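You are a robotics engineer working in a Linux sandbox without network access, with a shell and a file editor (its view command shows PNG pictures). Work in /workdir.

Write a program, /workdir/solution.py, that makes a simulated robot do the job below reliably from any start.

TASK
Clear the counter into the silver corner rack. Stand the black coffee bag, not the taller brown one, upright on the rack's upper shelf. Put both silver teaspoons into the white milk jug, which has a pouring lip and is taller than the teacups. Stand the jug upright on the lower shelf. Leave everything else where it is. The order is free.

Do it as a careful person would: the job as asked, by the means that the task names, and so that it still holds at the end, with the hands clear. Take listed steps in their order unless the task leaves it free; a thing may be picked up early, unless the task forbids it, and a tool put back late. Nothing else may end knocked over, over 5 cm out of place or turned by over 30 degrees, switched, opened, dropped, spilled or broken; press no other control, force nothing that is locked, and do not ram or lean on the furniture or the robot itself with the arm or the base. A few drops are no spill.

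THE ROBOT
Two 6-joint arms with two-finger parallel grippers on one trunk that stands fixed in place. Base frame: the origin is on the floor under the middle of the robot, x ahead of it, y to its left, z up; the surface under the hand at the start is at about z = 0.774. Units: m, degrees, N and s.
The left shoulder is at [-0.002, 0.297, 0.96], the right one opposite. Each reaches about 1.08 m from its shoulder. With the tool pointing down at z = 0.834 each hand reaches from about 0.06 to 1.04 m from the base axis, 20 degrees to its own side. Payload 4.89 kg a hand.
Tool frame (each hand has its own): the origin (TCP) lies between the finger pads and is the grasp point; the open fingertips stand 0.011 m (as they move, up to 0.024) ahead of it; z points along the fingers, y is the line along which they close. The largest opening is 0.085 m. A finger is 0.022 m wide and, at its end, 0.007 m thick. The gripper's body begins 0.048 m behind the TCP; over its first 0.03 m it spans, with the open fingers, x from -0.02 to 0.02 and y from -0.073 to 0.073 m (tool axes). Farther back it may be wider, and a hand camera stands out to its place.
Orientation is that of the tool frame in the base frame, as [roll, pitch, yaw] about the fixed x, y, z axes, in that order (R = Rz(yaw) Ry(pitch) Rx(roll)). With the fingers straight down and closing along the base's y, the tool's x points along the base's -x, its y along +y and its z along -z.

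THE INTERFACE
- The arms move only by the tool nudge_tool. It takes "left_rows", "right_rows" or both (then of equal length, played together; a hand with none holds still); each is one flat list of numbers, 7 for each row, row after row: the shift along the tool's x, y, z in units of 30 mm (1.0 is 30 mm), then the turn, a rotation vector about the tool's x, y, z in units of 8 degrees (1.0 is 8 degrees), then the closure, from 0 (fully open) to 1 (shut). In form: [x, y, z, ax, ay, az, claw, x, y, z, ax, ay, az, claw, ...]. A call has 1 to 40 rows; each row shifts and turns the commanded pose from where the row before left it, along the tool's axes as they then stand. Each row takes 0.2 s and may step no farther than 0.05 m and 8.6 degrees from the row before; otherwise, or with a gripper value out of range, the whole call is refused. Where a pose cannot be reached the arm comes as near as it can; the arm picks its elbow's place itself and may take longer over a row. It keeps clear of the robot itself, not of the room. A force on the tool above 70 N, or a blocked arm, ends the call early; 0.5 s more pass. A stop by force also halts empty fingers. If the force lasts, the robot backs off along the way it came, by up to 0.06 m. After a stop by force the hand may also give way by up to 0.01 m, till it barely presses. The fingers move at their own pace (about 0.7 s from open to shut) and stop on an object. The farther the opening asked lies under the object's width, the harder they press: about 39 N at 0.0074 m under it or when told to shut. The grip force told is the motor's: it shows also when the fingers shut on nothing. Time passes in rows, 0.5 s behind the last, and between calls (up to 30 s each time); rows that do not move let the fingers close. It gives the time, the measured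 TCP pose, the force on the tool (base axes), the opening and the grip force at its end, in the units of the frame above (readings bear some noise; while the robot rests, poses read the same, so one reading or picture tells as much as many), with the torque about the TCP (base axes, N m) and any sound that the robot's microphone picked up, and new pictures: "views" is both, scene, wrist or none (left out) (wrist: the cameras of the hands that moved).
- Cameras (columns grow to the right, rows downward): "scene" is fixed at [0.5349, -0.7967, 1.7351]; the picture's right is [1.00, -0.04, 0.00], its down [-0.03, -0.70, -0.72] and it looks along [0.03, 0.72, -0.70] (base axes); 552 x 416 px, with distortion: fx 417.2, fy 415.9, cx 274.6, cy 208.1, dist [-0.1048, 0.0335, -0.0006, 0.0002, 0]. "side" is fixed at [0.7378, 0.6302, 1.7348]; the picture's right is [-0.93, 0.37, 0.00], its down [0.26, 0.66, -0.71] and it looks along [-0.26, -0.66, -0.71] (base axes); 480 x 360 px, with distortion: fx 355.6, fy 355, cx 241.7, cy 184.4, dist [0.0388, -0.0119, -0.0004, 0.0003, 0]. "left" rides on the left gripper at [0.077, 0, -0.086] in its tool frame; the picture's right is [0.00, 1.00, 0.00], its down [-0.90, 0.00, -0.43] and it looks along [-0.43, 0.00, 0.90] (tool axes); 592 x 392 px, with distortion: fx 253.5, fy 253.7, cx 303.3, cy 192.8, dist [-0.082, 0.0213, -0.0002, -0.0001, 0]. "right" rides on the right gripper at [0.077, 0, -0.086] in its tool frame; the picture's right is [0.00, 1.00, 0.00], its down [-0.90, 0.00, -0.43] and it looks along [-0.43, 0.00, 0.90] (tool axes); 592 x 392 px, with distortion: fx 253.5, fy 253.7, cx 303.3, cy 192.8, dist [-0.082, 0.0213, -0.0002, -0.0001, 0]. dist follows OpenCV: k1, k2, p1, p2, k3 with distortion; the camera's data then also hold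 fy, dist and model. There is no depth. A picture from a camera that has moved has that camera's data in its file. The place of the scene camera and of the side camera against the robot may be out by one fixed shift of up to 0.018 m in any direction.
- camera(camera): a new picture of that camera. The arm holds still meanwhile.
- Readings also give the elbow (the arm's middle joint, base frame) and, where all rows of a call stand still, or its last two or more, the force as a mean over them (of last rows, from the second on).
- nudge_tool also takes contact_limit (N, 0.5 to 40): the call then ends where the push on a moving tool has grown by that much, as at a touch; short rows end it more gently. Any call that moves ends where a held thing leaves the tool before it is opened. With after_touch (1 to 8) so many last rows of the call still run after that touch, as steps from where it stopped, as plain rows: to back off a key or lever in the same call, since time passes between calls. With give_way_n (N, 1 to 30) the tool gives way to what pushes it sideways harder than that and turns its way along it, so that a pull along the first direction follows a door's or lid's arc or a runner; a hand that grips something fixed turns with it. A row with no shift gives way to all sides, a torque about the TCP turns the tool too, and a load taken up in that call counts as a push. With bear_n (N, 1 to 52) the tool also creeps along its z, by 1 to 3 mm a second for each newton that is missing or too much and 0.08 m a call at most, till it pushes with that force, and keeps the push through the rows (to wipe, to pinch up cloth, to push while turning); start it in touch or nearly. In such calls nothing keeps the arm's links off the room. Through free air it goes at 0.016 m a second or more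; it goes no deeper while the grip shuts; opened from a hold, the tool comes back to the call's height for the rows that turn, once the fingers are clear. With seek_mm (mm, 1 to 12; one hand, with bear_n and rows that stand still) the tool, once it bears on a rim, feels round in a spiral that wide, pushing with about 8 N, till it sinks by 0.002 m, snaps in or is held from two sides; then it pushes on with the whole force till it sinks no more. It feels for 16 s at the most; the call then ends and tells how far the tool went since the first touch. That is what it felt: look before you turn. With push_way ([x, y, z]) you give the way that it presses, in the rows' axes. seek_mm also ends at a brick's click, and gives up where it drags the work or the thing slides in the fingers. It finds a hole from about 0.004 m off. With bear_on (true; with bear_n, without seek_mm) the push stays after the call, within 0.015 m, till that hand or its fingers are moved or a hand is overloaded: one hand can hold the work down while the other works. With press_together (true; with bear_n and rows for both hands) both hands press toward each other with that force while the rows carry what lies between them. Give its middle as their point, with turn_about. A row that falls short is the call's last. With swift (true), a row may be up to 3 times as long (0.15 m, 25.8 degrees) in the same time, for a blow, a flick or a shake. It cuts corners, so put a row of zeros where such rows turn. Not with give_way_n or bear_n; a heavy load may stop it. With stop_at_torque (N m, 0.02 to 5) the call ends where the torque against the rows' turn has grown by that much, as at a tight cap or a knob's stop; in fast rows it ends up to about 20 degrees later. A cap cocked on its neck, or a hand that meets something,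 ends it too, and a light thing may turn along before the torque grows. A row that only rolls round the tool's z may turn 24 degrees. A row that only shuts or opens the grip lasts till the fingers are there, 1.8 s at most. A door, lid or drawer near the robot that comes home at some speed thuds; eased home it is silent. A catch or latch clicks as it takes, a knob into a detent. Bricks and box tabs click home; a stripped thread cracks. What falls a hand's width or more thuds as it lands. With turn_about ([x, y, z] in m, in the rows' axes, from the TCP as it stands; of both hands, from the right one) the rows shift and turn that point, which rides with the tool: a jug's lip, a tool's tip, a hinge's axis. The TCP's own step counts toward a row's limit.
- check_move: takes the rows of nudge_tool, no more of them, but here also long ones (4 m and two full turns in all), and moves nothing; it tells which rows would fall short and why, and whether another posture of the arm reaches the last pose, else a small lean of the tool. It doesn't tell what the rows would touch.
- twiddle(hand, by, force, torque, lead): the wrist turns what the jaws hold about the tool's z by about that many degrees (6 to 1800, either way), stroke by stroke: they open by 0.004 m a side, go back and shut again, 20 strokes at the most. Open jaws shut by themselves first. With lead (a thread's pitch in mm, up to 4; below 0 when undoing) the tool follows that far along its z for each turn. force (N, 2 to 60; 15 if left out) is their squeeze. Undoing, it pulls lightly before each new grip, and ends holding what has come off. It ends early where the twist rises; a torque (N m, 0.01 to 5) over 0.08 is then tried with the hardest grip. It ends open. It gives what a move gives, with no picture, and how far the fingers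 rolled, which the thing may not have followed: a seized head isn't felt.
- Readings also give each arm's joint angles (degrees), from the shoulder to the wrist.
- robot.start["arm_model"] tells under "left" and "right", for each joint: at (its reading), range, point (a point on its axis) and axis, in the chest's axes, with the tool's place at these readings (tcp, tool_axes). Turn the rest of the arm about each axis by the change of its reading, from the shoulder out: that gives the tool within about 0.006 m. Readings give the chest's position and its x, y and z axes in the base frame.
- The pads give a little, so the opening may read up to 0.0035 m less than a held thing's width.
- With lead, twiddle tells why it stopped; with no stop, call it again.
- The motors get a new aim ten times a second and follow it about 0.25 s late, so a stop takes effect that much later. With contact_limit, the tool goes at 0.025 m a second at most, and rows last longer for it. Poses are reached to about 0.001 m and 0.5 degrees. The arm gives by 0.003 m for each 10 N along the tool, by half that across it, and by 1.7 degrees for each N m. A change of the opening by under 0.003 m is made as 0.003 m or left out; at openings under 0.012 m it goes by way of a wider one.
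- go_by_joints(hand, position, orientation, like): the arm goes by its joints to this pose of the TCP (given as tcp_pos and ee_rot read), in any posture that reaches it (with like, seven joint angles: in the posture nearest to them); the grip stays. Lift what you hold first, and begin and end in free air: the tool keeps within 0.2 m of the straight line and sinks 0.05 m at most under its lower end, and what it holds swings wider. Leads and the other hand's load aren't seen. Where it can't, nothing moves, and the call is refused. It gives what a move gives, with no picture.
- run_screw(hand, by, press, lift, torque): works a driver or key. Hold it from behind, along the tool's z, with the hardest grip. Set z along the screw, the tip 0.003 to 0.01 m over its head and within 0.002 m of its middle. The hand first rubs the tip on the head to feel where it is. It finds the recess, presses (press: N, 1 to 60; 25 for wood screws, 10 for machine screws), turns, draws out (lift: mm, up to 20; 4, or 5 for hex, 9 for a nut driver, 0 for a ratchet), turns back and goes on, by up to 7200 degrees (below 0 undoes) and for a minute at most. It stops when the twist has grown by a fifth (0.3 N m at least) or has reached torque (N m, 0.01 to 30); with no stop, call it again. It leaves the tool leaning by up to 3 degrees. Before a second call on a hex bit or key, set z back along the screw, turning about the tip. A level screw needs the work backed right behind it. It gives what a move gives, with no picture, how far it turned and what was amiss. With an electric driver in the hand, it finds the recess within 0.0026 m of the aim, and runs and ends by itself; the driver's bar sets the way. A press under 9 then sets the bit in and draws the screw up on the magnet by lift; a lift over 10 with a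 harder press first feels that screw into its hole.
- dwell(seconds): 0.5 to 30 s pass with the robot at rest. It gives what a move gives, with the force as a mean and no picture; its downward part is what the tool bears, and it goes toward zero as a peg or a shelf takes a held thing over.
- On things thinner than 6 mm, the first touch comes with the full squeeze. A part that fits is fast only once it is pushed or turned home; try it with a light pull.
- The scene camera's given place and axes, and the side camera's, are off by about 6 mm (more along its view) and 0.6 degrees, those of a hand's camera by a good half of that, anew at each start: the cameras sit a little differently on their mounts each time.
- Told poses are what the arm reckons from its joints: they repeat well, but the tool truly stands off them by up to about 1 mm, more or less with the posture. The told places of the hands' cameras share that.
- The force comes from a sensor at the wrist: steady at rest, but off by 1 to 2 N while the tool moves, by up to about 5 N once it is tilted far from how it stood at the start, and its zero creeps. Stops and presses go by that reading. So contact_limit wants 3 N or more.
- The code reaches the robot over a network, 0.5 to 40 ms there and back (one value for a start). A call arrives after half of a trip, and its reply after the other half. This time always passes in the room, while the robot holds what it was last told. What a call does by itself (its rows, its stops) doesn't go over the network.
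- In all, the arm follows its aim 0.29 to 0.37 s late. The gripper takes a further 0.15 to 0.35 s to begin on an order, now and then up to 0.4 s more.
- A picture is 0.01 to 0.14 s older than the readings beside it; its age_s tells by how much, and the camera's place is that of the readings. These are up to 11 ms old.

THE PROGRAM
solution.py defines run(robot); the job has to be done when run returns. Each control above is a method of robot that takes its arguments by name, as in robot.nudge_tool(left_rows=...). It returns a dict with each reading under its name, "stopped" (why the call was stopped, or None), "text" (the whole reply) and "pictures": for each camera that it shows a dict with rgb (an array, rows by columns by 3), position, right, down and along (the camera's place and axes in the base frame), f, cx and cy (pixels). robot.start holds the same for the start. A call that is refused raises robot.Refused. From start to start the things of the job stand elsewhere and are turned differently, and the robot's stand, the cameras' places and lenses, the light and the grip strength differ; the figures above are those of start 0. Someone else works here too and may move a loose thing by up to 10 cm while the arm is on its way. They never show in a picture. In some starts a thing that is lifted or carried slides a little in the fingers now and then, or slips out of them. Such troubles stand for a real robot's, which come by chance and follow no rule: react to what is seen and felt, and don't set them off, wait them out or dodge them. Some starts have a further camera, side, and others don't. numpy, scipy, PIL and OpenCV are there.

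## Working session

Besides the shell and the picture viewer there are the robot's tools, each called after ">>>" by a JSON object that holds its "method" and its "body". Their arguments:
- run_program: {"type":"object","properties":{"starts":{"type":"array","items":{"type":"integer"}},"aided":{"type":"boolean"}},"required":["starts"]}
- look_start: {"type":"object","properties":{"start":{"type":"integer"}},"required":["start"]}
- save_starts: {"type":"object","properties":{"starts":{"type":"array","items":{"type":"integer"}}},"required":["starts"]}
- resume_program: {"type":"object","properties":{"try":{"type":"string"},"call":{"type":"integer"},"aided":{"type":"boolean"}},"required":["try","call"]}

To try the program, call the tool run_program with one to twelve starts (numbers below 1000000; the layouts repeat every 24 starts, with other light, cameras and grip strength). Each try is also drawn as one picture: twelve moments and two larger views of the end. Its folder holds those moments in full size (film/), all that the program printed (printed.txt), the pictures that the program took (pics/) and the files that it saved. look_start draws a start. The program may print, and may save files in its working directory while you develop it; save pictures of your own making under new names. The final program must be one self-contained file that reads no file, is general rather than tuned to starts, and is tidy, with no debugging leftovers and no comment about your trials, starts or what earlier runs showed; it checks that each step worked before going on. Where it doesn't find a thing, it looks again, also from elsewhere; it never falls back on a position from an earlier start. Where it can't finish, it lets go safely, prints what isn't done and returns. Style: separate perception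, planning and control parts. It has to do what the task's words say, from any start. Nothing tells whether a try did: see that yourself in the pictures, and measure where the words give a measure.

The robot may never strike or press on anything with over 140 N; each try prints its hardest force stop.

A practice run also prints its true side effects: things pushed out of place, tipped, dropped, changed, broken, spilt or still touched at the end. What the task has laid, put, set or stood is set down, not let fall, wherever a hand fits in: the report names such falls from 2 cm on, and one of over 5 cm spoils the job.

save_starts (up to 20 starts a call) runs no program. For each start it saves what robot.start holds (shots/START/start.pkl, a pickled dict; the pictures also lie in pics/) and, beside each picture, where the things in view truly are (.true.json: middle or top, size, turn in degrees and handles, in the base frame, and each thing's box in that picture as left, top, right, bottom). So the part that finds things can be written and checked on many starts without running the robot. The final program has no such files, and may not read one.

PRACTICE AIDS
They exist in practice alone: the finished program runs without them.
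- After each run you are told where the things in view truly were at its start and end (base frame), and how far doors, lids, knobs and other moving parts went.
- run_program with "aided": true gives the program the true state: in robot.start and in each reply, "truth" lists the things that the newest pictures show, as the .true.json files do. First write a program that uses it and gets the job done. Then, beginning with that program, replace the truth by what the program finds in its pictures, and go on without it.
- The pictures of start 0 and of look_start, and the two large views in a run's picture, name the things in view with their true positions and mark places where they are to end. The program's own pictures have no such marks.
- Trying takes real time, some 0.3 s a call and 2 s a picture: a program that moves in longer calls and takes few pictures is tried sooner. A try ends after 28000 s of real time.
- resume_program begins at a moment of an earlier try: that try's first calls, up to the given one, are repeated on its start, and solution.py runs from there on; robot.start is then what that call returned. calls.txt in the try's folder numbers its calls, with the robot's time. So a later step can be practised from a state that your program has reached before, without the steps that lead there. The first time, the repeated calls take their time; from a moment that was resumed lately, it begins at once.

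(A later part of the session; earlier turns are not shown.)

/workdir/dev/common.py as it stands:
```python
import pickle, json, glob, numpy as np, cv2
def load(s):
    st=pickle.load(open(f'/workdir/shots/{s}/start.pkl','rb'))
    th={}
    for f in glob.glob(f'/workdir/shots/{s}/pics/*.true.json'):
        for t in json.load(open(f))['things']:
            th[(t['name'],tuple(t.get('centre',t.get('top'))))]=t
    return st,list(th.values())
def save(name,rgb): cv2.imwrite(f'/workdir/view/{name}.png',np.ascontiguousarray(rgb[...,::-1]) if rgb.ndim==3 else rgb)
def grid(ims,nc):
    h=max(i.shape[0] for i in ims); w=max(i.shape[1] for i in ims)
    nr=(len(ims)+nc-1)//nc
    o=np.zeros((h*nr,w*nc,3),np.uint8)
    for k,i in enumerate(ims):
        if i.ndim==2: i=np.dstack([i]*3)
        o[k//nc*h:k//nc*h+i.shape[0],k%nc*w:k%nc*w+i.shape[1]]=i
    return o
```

View /workdir/view/scene0.png

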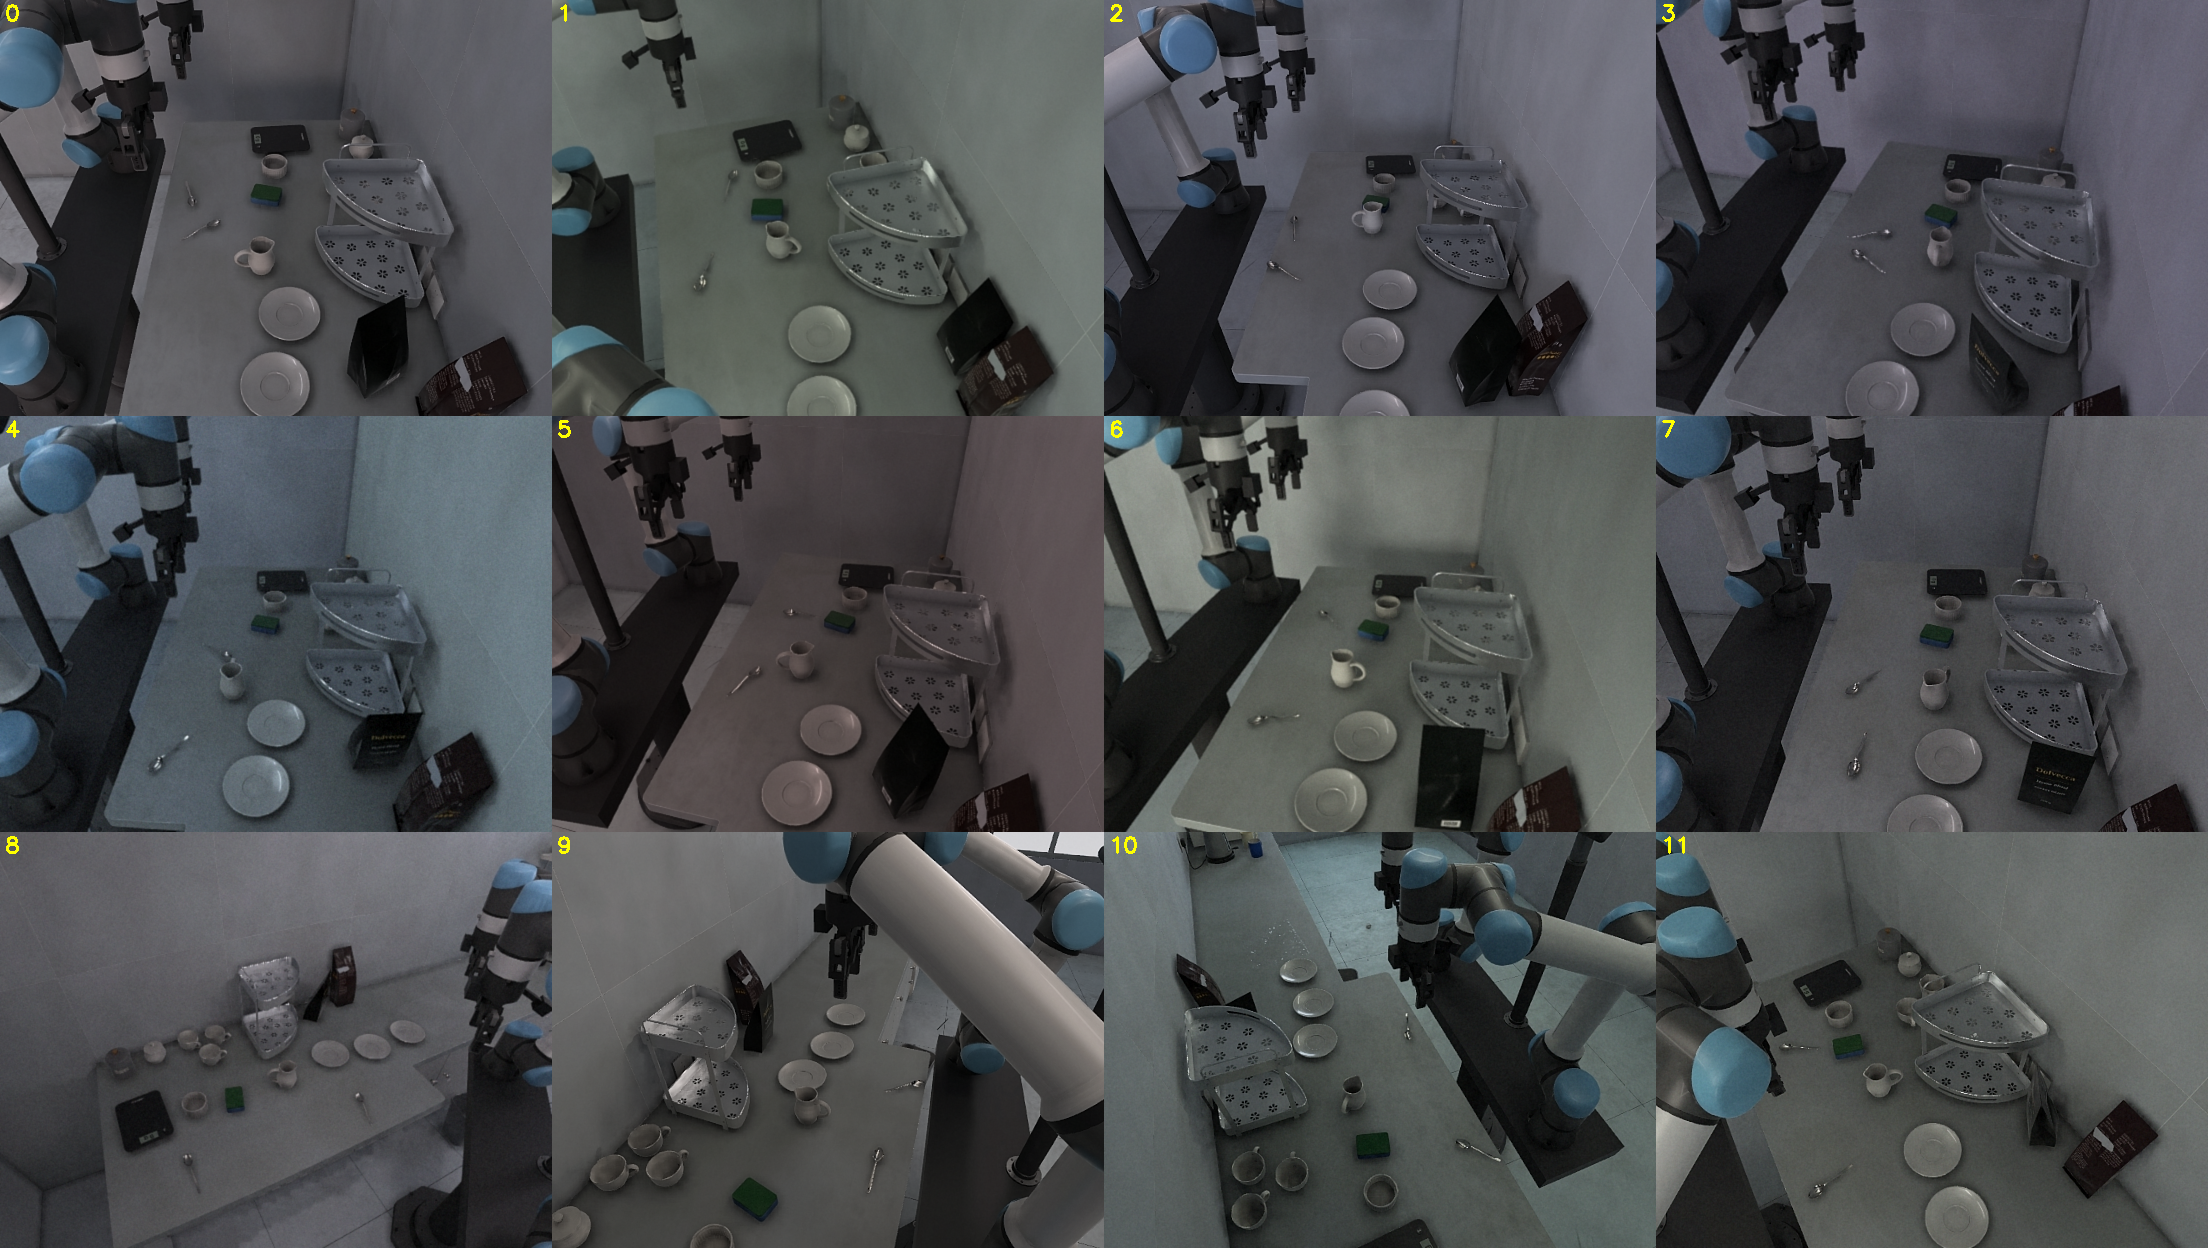

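View /workdir/view/scene1.png

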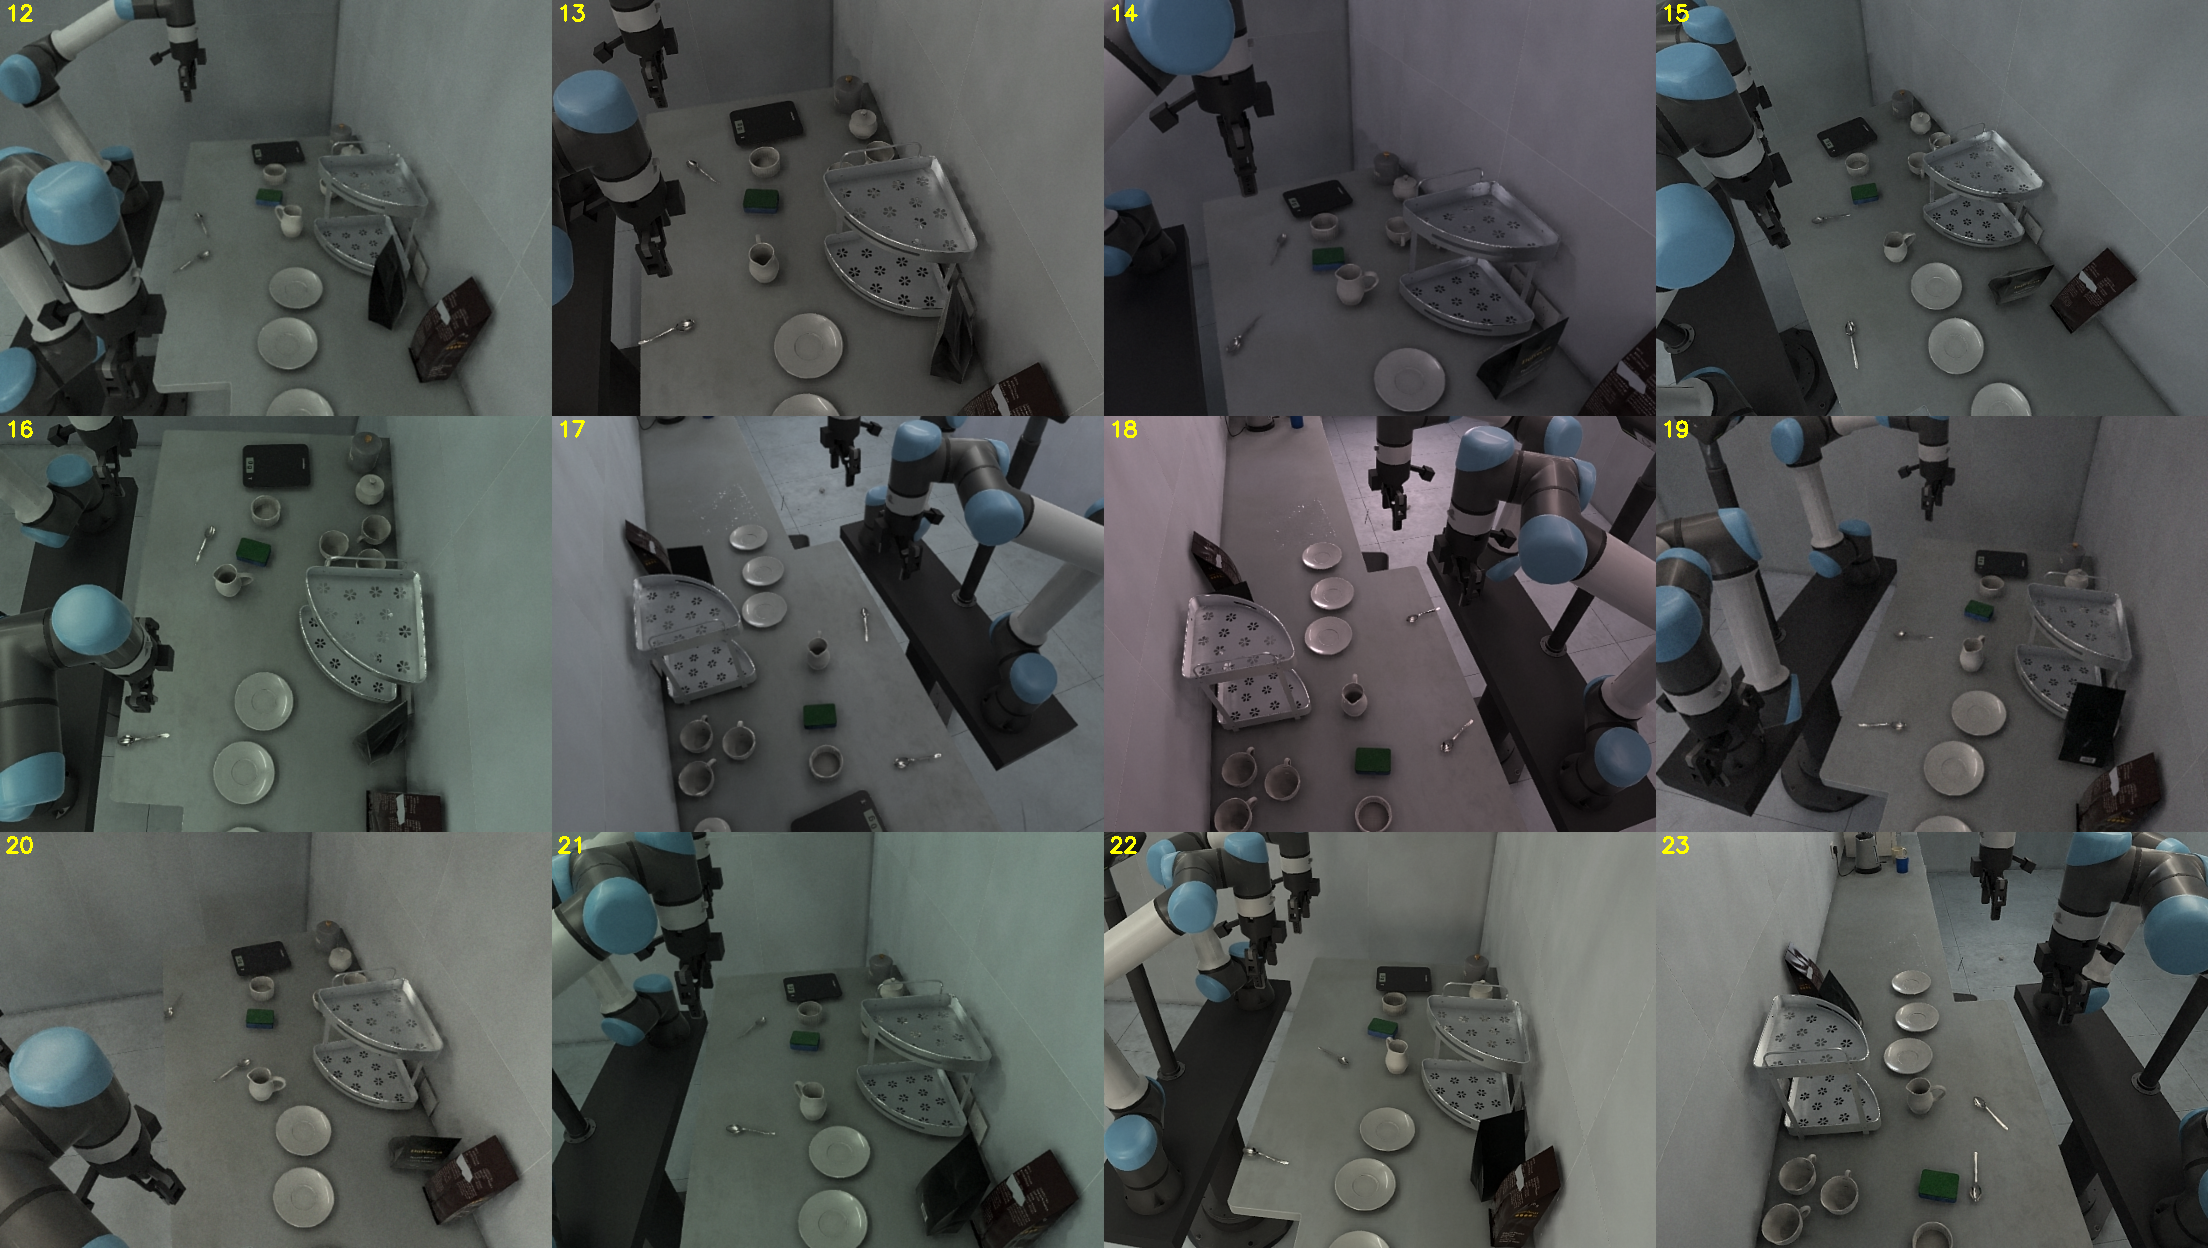

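```bash
cd /workdir/dev && python3 -c "
from common import *
for s in range(24):
    st,th=load(s)
    r=[t for t in th if 'lower' in t['name']][0]
    a=np.radians(r['yaw']+90); R=np.array([[np.cos(a),np.sin(a)],[-np.sin(a),np.cos(a)]])
    o=f'{s:2d} '
    for n in ['coffee bag','milk jug','teaspoon']:
        for t in th:
            if t['name']==n: o+=f\"{n[:4]} {np.round(R@(np.array(t['centre'][:2])-r['top'][:2]),3)} {(t['yaw']-r['yaw']-90+180)%360-180:.0f} | \"
    print(o,'robot',np.round(R@-np.array(r['top'][:2]),2))
def z(s,cam,box,k=4):
    im=load(s)[0]['pictures'][cam]['rgb'][box[1]:box[3],box[0]:box[2]]
    im=cv2.resize(im,None,fx=k,fy=k,interpolation=cv2.INTER_CUBIC)
    return (255*np.clip(im/180.,0,1)**0.7).astype(np.uint8)
save('z',grid([z(13,'scene',(180,120,480,416),3),z(23,'scene',(60,90,360,386),3),z(9,'scene',(40,80,340,376),3),z(7,'scene',(240,120,540,416),3)],2))
"
```

```text
 0 coff [-0.046 -0.319] 27 | milk [-0.333 -0.009] -164 | teas [-0.505  0.138] 31 | teas [-0.56   0.308] -73 |  robot [-0.85  0.05]
 1 coff [ 0.091 -0.292] -90 | milk [-0.275  0.117] -47 | teas [-0.507  0.109] -115 | teas [-0.4    0.427] 67 |  robot [-0.86 -0.02]
 2 coff [-0.038 -0.447] -78 | milk [-0.323  0.136] -157 | teas [-0.576 -0.087] 152 | teas [-0.589  0.135] 102 |  robot [-0.91 -0.15]
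 3 coff [-0.05  -0.268] 135 | milk [-0.257  0.082] -90 | teas [-0.46   0.043] 155 | teas [-0.497  0.156] 18 |  robot [-0.9   0.06]
 4 coff [ 0.009 -0.26 ] -176 | milk [-0.377 -0.023] 91 | teas [-0.521 -0.264] -124 | teas [-0.456  0.148] -37 |  robot [-0.86  0.01]
 5 coff [-0.055 -0.292] -59 | milk [-0.386  0.03 ] -154 | teas [-0.528 -0.037] 65 | teas [-0.44   0.318] -177 |  robot [-0.9   0.03]
 6 coff [-0.043 -0.329] 3 | milk [-0.326  0.034] -19 | teas [-0.499 -0.137] -159 | teas [-0.464  0.341] 140 |  robot [-0.85  0.03]
 7 coff [-0.019 -0.248] 165 | milk [-0.28   0.034] 61 | teas [-0.461 -0.165] -96 | teas [-0.492  0.079] -125 |  robot [-0.85 -0.01]
 8 coff [ 0.039 -0.254] 134 | milk [-0.296  0.09 ] 75 | teas [-0.53  -0.128] -15 | teas [-0.507  0.502] 2 |  robot [-0.94 -0.47]
 9 coff [-0.019 -0.301] 95 | milk [-0.338 -0.008] 171 | teas [-0.571 -0.231] -147 | teas [-0.549  0.105] -90 |  robot [-0.83  0.01]
10 coff [-0.008 -0.269] 21 | milk [-0.284  0.132] 48 | teas [-0.583 -0.12 ] 69 | teas [-0.581  0.405] -47 |  robot [-0.88  0.01]
11 coff [ 0.056 -0.253] 56 | milk [-0.261  0.088] -19 | teas [-0.52  -0.098] -168 | teas [-0.436  0.373] 151 |  robot [-0.89  0.02]
12 coff [ 0.007 -0.253] 53 | milk [-0.242  0.115] 133 | teas [-0.567 -0.017] 35 | teas [-0.541  0.161] 111 |  robot [-0.91 -0.11]
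13 coff [ 0.068 -0.247] 60 | milk [-0.317  0.074] 93 | teas [-0.573 -0.061] 11 | teas [-0.458  0.441] 132 |  robot [-0.89  0.03]
14 coff [-0.031 -0.243] -175 | milk [-0.263  0.124] -14 | teas [-0.568  0.115] -135 | teas [-0.429  0.399] 61 |  robot [-0.85  0.07]
15 coff [-0.043 -0.288] 168 | milk [-0.285  0.003] 5 | teas [-0.542 -0.208] 78 | teas [-0.444  0.246] 168 |  robot [-0.9   0.03]
16 coff [ 0.061 -0.251] 37 | milk [-0.344  0.175] 6 | teas [-0.563 -0.276] -169 | teas [-0.451  0.311] 72 |  robot [-0.86 -0.01]
17 coff [-0.029 -0.289] 168 | milk [-0.363  0.081] -113 | teas [-0.559  0.005] -109 | teas [-0.516  0.492] -9 |  robot [-0.86  0.03]
18 coff [ 0.042 -0.285] 14 | milk [-0.285  0.093] -104 | teas [-0.584 -0.19 ] 15 | teas [-0.55   0.263] 31 |  robot [-0.88  0.05]
19 coff [ 0.051 -0.225] -2 | milk [-0.285  0.044] 67 | teas [-0.51  -0.256] 7 | teas [-0.508  0.122] -172 |  robot [-0.89 -0.01]
20 coff [ 0.034 -0.301] 165 | milk [-0.322 -0.013] -13 | teas [-0.422  0.091] 25 | teas [-0.6    0.421] -118 |  robot [-1.03 -0.51]
21 coff [-0.032 -0.348] -93 | milk [-0.31   0.001] 127 | teas [-0.479 -0.057] 169 | teas [-0.481  0.393] 44 |  robot [-0.87 -0.02]
22 coff [ 0.055 -0.305] 22 | milk [-0.244  0.122] 119 | teas [-0.571 -0.285] 169 | teas [-0.45   0.142] -36 |  robot [-0.87 -0.01]
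23 coff [-0.038 -0.304] -101 | milk [-0.287  0.033] -180 | teas [-0.47  0.08] -58 | teas [-0.393  0.264] 80 |  robot [-0.89  0.05]
```

View /workdir/view/z.png

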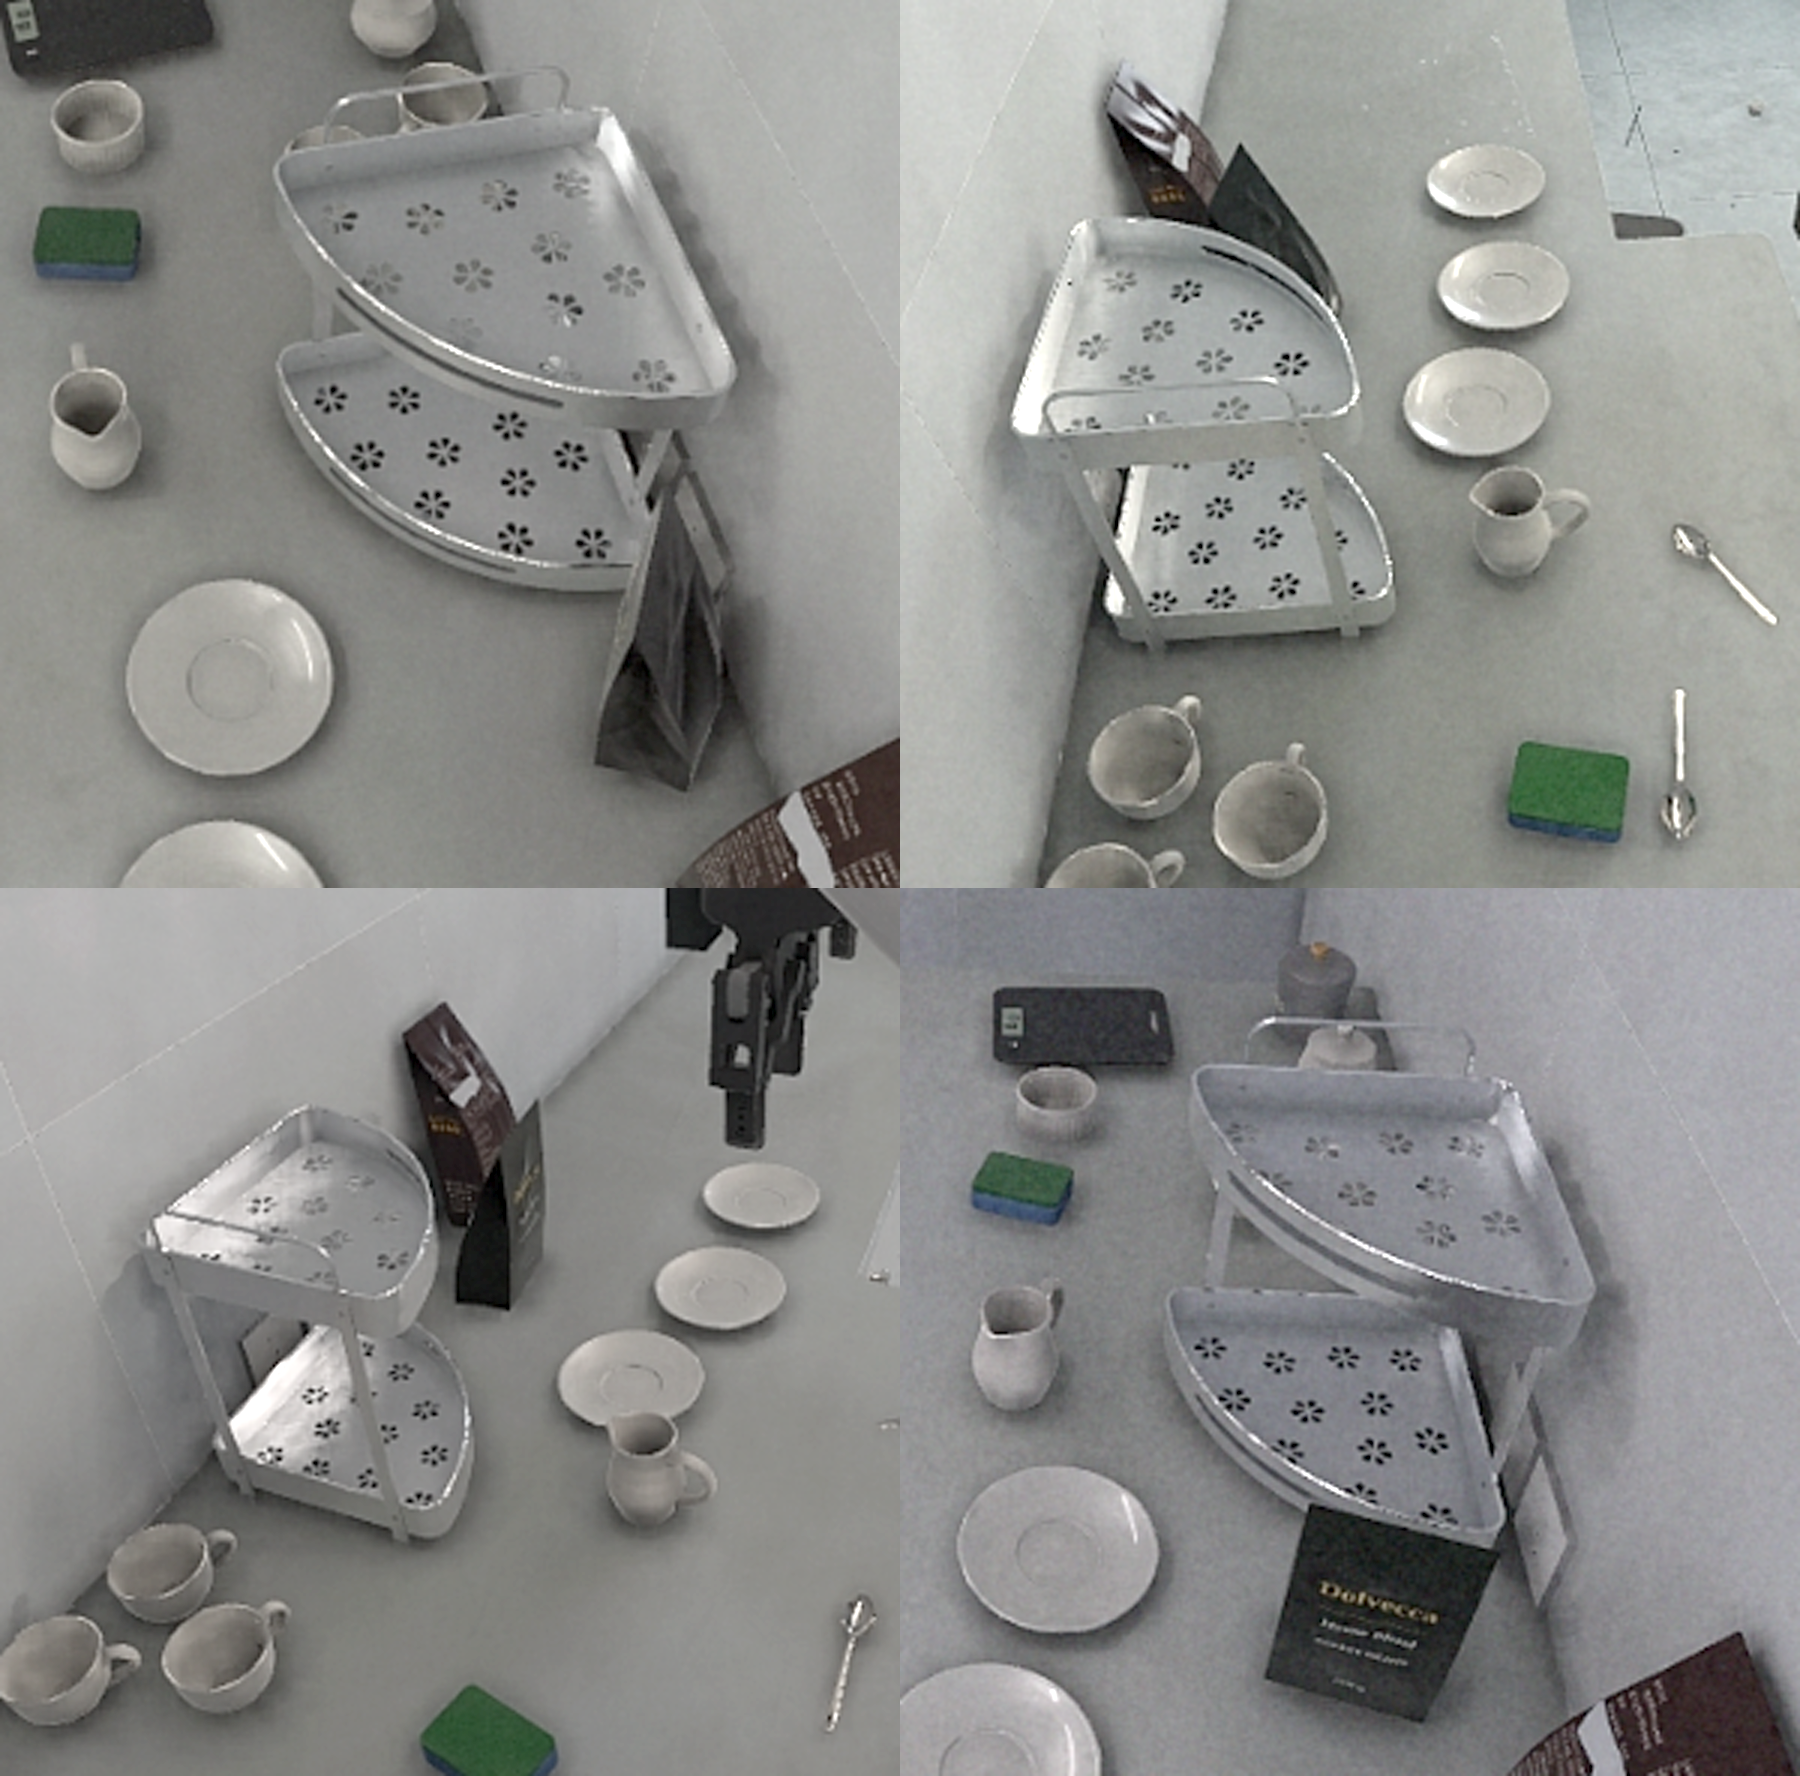

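```bash
cd /workdir/dev && cat > base0.py <<'E'
import math, pickle
import numpy as np, cv2
from scipy.spatial.transform import Rotation
def rot(axis,deg):
    return Rotation.from_euler(axis,deg,degrees=True).as_matrix()
def unit(v):
    v=np.asarray(v,float); return v/np.linalg.norm(v)
def pose(R=np.eye(3),p=(0,0,0)):
    T=np.eye(4); T[:3,:3]=R; T[:3,3]=p; return T
DOWN=np.diag([-1.,1,-1])
CAM_P=np.array([.077,0,-.086]); a=math.radians(25.6)
CAM_R=np.array([[0,1,0],[-math.cos(a),0,-math.sin(a)],[-math.sin(a),0,math.cos(a)]]).T
CAM=pose(CAM_R,CAM_P)
def look_pose(eye,target,right):
    z=unit(np.subtract(target,eye)); x=unit(np.array(right)-z*np.dot(right,z))
    return pose(np.c_[x,np.cross(z,x),z],eye)@np.linalg.inv(CAM)
def fk(side,q):
    s=1 if side=='right' else -1
    q1,q2,q3,q4,q5,q6=q; phi=q2+q3-q4; r=np.radians
    W=np.array([.425*np.sin(r(q2))+.392*np.sin(r(q2+q3))+.1*np.cos(r(phi)),.134,.425*np.cos(r(q2))+.392*np.cos(r(q2+q3))-.1*np.sin(r(phi))])
    R=rot('z',q1)@rot('y',phi)@rot('x',90-q5)@DOWN@rot('z',q6)
    p=rot('z',q1)@W+[.06,-.42,.96]+.242*R[:,2]
    M=np.diag([1,s,1]); return pose(M@R@M,M@p)
def ik(side,T,flip=1):
    s=1 if side=='right' else -1; M=np.diag([1,s,1]); R=M@T[:3,:3]@M; p=M@T[:3,3]
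    W=p-.242*R[:,2]-[.06,-.42,.96]; rho=np.hypot(*W[:2])
    if rho<.14: return None
    q1=np.degrees(np.arctan2(W[1],W[0])-np.arcsin(.134/rho)); A=rot('z',-q1)@R; z=A[:,2]
    q5=flip*np.degrees(np.arccos(z[1])); phi=np.arctan2(-z[0]*flip,-z[2]*flip)
    r=np.sqrt(rho**2-.134**2)-.1*np.cos(phi); h=W[2]+.1*np.sin(phi)
    c=(r*r+h*h-.425**2-.392**2)/(2*.425*.392)
    if abs(c)>1: return None
    q3=np.arccos(c); q2=np.arctan2(r,h)-np.arctan2(.392*np.sin(q3),.425+.392*c)
    q2,q3,phi=np.degrees([q2,q3,phi]); q4=(q2+q3-phi+76)%360-76
    B=(rot('y',phi)@rot('x',90-q5)@DOWN).T@A
    return np.array([q1,q2,q3,q4,q5,np.degrees(np.arctan2(B[1,0],B[0,0]))])
class Bot:
    def __init__(s,robot):
        s.r=robot; s.last=robot.start; s.claw={'left':0.,'right':0.}; s.log=[]
    def T(s,h): return pose(Rotation.from_euler('xyz',s.last[h+'_ee_rot'],degrees=True).as_matrix(),s.last[h+'_tcp_pos'])
    def q(s,h): return np.delete(s.last[h+'_joint angles'],2)
    def follow(s,h,poses,step=.04,turn=8,tag=None,hold=0,**kw):
        T=s.T(h); rows=[]
        for G in poses:
            rv=Rotation.from_matrix(T[:3,:3].T@G[:3,:3]).as_rotvec(degrees=True); d=G[:3,3]-T[:3,3]
            n=max(1,math.ceil(max(np.linalg.norm(d)/step,np.linalg.norm(rv)/turn)))
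            R=T[:3,:3]; dR=Rotation.from_rotvec(rv/n,degrees=True).as_matrix()
            for i in range(n):
                rows.append([*(R.T@d/n/.03),*(rv/n/8),s.claw[h]]); R=R@dR
            T=G
        rows+=[[0]*6+[s.claw[h]]]*hold
        for i in range(0,len(rows),40):
            s.last=s.r.nudge_tool(**{h+'_rows':[float(x) for r in rows[i:i+40] for x in r]},**kw)
            if s.last['stopped']: print('STOP',s.last['stopped']); break
        E=np.linalg.inv(T)@s.T(h)
        print(h,tag,'t',s.last['time'],'rows',len(rows),'p',s.last[h+'_tcp_pos'],'err',np.round(E[:3,3]*1000,1),np.round(Rotation.from_matrix(E[:3,:3]).as_rotvec(degrees=True),2),'q',s.q(h),'F',s.last[h+'_ft_force'],s.last[h+'_torque'],'open',s.last[h+'_opening'],s.last[h+'_grip_force'])
        return s.last['stopped']
    def joint(s,h,G,flip=1,**kw):
        q0=s.q(h); q1=ik(h,G,flip); n=int(np.abs(q1-q0).max()/6)+1
        return s.follow(h,[fk(h,q0+(q1-q0)*(i+1)/n) for i in range(n)],step=.048,turn=8.4,**kw)
    def grip(s,h,c): s.claw[h]=c; return s.follow(h,[],hold=1,tag='grip')
    def snap(s,cam,tag=''):
        r=s.r.camera(camera=cam); s.log.append(dict(tag=tag,cam=cam,pic=r['pictures'][cam],truth=r.get('truth'),read={k:v for k,v in s.last.items() if k not in('pictures','text')}))
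        return r
    def dump(s): pickle.dump(s.log,open('log.pkl','wb'))
E
cat > ex1.py <<'E'
def run(robot):
    b=Bot(robot)
    try:
        print(b.snap('right','home').keys())
        b.joint('right',pose(DOWN,[.45,-.15,1.15]))
        print(b.last['text'])
        b.joint('left',look_pose([.45,.2,1.3],[.45,-.15,1.24],[0,0,-1]))
        for yaw in (0,90):
            b.joint('right',pose(rot('z',yaw)@DOWN,[.45,-.11,1.15]))
            for c in (0,.6,1):
                b.grip('right',c); b.snap('left',f'hand{yaw}_{c}')
                if yaw==0: b.snap('right',f'self{c}')
        b.grip('right',0)
        b.joint('left',pose(DOWN,[.37,.4,1.3]))
        b.joint('right',pose(rot('z',170)@DOWN,[.45,-.15,1.2]))
        for tag,eye,tg in [('rack',[.55,-.2,1.3],[.85,-.06,.85]),('rack',[.7,-.15,1.35],[.8,-.08,1.0]),('rack',[.55,-.25,1.08],[.85,-.06,.8]),('rack',[.6,-.05,1.08],[.85,-.06,.8]),
            ('rack',[.66,-.2,1.0],[.82,-.08,.8]),('bag',[.55,-.3,1.1],[.8,-.38,.8]),('bag',[.55,-.5,1.06],[.8,-.38,.8]),('bag',[.74,-.41,1.25],[.76,-.4,.9]),
            ('jug',[.53,-.065,1.08],[.5,-.065,.8]),('jug',[.56,-.22,.98],[.535,-.09,.77]),('jug',[.42,-.18,1.0],[.51,-.08,.77]),('spoon',[.35,.08,.98],[.33,.07,.77]),('spoon',[.40,-.02,.92],[.365,.05,.77])]:
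            d=np.subtract(tg,eye); right=np.cross(d,[0,0,1]) if np.hypot(*d[:2])>.04 else np.array([.3,-1,0])
            G=look_pose(eye,tg,right); q=ik('right',G); print(tag,q)
            if q is None: continue
            if q[5]>0: q[5]-=360
            if q[5]<-170: q[5]=-170; G=fk('right',q)
            b.joint('right',G,tag=tag,hold=2); b.snap('right',tag)
        b.snap('scene'); b.snap('side')
    finally: b.dump()
E
cat base0.py ex1.py > ../solution.py; python3 -c "
from base0 import *
np.set_printoptions(precision=3,suppress=True)
print(fk('left',[26.7,-5.39,70.45,65.12,90.01,26.7]),fk('right',[17.82,-16.06,80.17,64.19,90,17.79]))
for r in (1,-1):
  G=look_pose([.45,.2,1.3],[.45,-.15,1.24],[0,0,r]);print(G,ik('left',G))
for tag,eye,tg in [('rack',[.55,-.2,1.3],[.85,-.06,.85]),('rack',[.7,-.15,1.35],[.8,-.08,1.0]),('rack',[.55,-.25,1.08],[.85,-.06,.8]),('rack',[.6,-.05,1.08],[.85,-.06,.8]),
            ('rack',[.66,-.2,1.0],[.82,-.08,.8]),('bag',[.55,-.3,1.1],[.8,-.38,.8]),('bag',[.55,-.5,1.06],[.8,-.38,.8]),('bag',[.74,-.41,1.25],[.76,-.4,.9]),
            ('jug',[.53,-.065,1.08],[.5,-.065,.8]),('jug',[.56,-.22,.98],[.535,-.09,.77]),('jug',[.42,-.18,1.0],[.51,-.08,.77]),('spoon',[.35,.08,.98],[.33,.07,.77]),('spoon',[.40,-.02,.92],[.365,.05,.77])]:
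    d=np.subtract(tg,eye); right=np.cross(d,[0,0,1]) if np.hypot(*d[:2])>.04 else np.array([.3,-1,0])
    G=look_pose(eye,tg,right); q=ik('right',G); print(tag,G[:3,3],G[:3,2],q)
"
```

```text
[[-1.     0.     0.001  0.371]
 [-0.     1.    -0.     0.114]
 [-0.001 -0.    -1.     1.307]
 [ 0.     0.     0.     1.   ]] [[-1.    -0.001  0.001  0.338]
 [-0.001  1.     0.    -0.19 ]
 [-0.001  0.    -1.     1.298]
 [ 0.     0.     0.     1.   ]]
[[ 0.902  0.     0.432  0.418]
 [ 0.426 -0.169 -0.889  0.091]
 [ 0.073  0.986 -0.152  1.281]
 [ 0.     0.     0.     1.   ]] [  -4.585  -23.208  131.732  175.562   22.992 -115.543]
[[-0.902  0.    -0.432  0.482]
 [ 0.426  0.169 -0.889  0.091]
 [ 0.073 -0.986 -0.152  1.281]
 [ 0.     0.     0.     1.   ]] [ -2.17   13.764  70.322  12.213  29.324 -69.833]
rack [ 0.586 -0.183  1.192] [ 0.8    0.373 -0.47 ] [  2.132  -9.502 123.639 174.085  69.929 168.77 ]
rack [ 0.705 -0.147  1.235] [ 0.578  0.404 -0.709] [  4.659   7.024  88.916 136.566  69.144 157.462]
rack [ 0.607 -0.214  0.986] [ 0.824  0.522 -0.219] [ -9.198  30.572 136.892 240.764  49.677 169.013]
rack [ 0.65  -0.052  0.976] [ 0.922 -0.037 -0.385] [  31.037   35.512  110.893  209.904  120.475 -165.809]
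rack [ 0.704 -0.167  0.899] [ 0.755  0.566 -0.332] [ -2.199  44.666 117.976 228.244  53.525 164.91 ]
bag [ 0.596 -0.315  0.995] [ 0.875 -0.28  -0.394] [   6.683   19.789  136.766  221.331  112.338 -169.849]
bag [ 0.603 -0.475  0.961] [ 0.86   0.413 -0.302] [-46.051  25.254 141.267 211.319  25.155 137.649]
bag [ 0.715 -0.416  1.137] [ 0.464  0.15  -0.873] [-17.664   6.949  94.036 125.451  73.53  149.355]
jug [ 0.487 -0.074  0.973] [ 0.316  0.124 -0.941] [  25.497    4.339  119.242  143.346   91.397 -170.963]
jug [ 0.554 -0.189  0.869] [-0.16   0.831 -0.532] [-11.315  24.406 114.996 108.411  38.4    52.532]
jug [ 0.439 -0.159  0.888] [ 0.554  0.616 -0.56 ] [ -5.297  23.676 158.12  223.251  48.379 143.059]
spoon [0.309 0.066 0.873] [ 0.326  0.081 -0.942] [  54.302   16.445  121.87   153.517  102.578 -144.37 ]
spoon [0.39  0.    0.807] [-0.358  0.716 -0.6  ] [ 14.61   28.481 126.421 139.451  38.474  70.553]
```

```bash
cd /workdir/dev && cat >> base0.py <<'E'
def view(eye,tg,az=None):
    d=np.subtract(tg,eye)
    right=np.cross([0,0,1],d) if az is None else rot('z',az)@[0,1,0]
    C=look_pose(eye,tg,right)@CAM
    return C@pose(rot('x',-13))@np.linalg.inv(CAM)
E
cat > ex1.py <<'E'
VIEWS=[('rack',[.55,-.2,1.3],[.85,-.06,.88],None),('rack',[.72,-.13,1.38],[.85,-.07,1.04],None),('rack',[.55,-.25,1.1],[.85,-.06,.88],None),('rack',[.55,.05,1.1],[.85,-.06,.88],None),
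            ('rack',[.62,-.18,1.05],[.85,-.07,.79],None),('bag',[.55,-.3,1.1],[.8,-.38,.88],None),('bag',[.53,-.515,1.03],[.8,-.383,.88],None),('bag',[.78,-.39,1.25],[.8,-.383,.9],26),
            ('jug',[.53,-.065,1.05],[.535,-.065,.8],15),('jug',[.57,-.2,.93],[.535,-.065,.825],None),('jug',[.44,-.14,1.0],[.53,-.065,.83],None),('spoon',[.35,.08,.95],[.35,.08,.77],120),('spoon',[.39,.01,.89],[.35,.08,.78],None)]
def run(robot):
    b=Bot(robot)
    try:
        print(b.snap('right','home').keys())
        b.joint('right',pose(DOWN,[.55,-.1,1.1]))
        print(b.last['text'])
        b.joint('left',view([.33,.12,1.22],[.55,-.1,1.2]))
        for yaw in (-45,45):
            b.joint('right',pose(rot('z',yaw)@DOWN,[.55,-.1,1.1]))
            for c in (0,.6,1):
                b.grip('right',c); b.snap('left',f'hand{yaw}_{c}')
                if yaw==45: b.snap('right',f'self{c}')
        b.grip('right',0)
        b.joint('left',pose(DOWN,[.37,.45,1.3]))
        b.joint('right',pose(DOWN,[.45,-.15,1.2]))
        for tag,eye,tg,az in VIEWS:
            G=view(eye,tg,az); q=ik('right',G)
            if q is None: continue
            b.joint('right',G,tag=tag,hold=2); b.snap('right',tag)
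            if G[2,3]<.97: G[2,3]=.97; b.follow('right',[G])
        b.snap('scene'); b.snap('side')
    finally: b.dump()
E
cat base0.py ex1.py > ../solution.py; cd ..; python3 -c "
from solution import *
np.set_printoptions(precision=3,suppress=True)
G=view([.33,.12,1.22],[.55,-.1,1.2]);print(G,ik('left',G))
for tag,eye,tg,az in VIEWS:
    G=view(eye,tg,az); q=ik('right',G); print(tag,G[:3,3],G[:3,2],q)
"
```

```text
[[-0.198  0.707  0.679  0.404]
 [ 0.198  0.707 -0.679  0.046]
 [-0.96  -0.    -0.28   1.27 ]
 [ 0.     0.     0.     1.   ]] [ 20.333 -23.031 129.128 178.284  66.383  -7.335]
rack [ 0.647 -0.155  1.256] [ 0.392  0.183 -0.901] [  9.787   5.731  77.081 107.668  83.472 -13.789]
rack [ 0.803 -0.092  1.309] [ 0.161  0.074 -0.984] None
rack [ 0.647 -0.188  1.095] [ 0.604  0.382 -0.699] [  0.669   3.01  115.298 159.32   67.955 -23.345]
rack [0.658 0.01  1.089] [ 0.639 -0.234 -0.733] [ 35.951  25.612  82.595 135.572 124.362  47.478]
rack [ 0.72  -0.132  1.018] [ 0.476  0.228 -0.85 ] [ 10.058  20.199  98.304 149.397  81.895 -13.259]
bag [ 0.658 -0.335  1.079] [ 0.579 -0.185 -0.794] [ -0.468   3.261 112.869 152.294 100.4    13.873]
bag [ 0.634 -0.464  1.035] [ 0.697  0.341 -0.631] [-35.799   1.561 127.467 159.141  46.84  -49.705]
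bag [ 0.836 -0.363  1.153] [-0.14  -0.076 -0.987] None
jug [ 0.586 -0.05   0.95 ] [-0.191 -0.056 -0.98 ] [22.577 29.022 79.463 97.052 88.781  7.49 ]
jug [ 0.541 -0.089  0.914] [-0.163  0.628 -0.761] [   4.867   18.316  111.427  121.602   50.265 -102.613]
jug [ 0.52  -0.074  0.949] [ 0.287  0.24  -0.927] [ 20.439   8.723 119.433 148.994  82.873 -18.055]
spoon [0.322 0.129 0.849] [ 0.109 -0.189 -0.976] [ 56.303  29.763  96.821 120.927 101.277 -63.138]
spoon [0.338 0.101 0.842] [-0.199  0.348 -0.916] [ 39.041  23.385 115.064 142.493  66.69  -79.869]
```

```bash
cd /workdir/dev && sed -i "s/('rack',\[.72,-.13,1.38\],\[.85,-.07,1.04\],None)/('rack',[.76,-.13,1.36],[.85,-.07,1.04],215),('bag',[.79,-.39,1.22],[.8,-.383,.9],206),('rack',[.5,-.3,1.3],[.85,-.06,.88],None)/; s/,('bag',\[.78,-.39,1.25\],\[.8,-.383,.9\],26)//" ex1.py && cat base0.py ex1.py > ../solution.py; cd ..; python3 -c "
from solution import *
np.set_printoptions(precision=3,suppress=True)
for tag,eye,tg,az in VIEWS[:4]:
    G=view(eye,tg,az); q=ik('right',G); print(tag,G[:3,3],G[:3,2],q)
"
```

```text
rack [ 0.647 -0.155  1.256] [ 0.392  0.183 -0.901] [  9.787   5.731  77.081 107.668  83.472 -13.789]
rack [ 0.743 -0.143  1.247] [ 0.429  0.292 -0.855] [  7.047  16.696  67.632 112.716  76.29  155.553]
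bag [ 0.743 -0.412  1.117] [ 0.226  0.117 -0.967] [-14.216  17.104  77.919 106.183  80.275 140.768]
rack [ 0.592 -0.237  1.269] [ 0.446  0.305 -0.842] [ -3.409  -8.339  91.43  109.971  70.643 -33.18 ]
```

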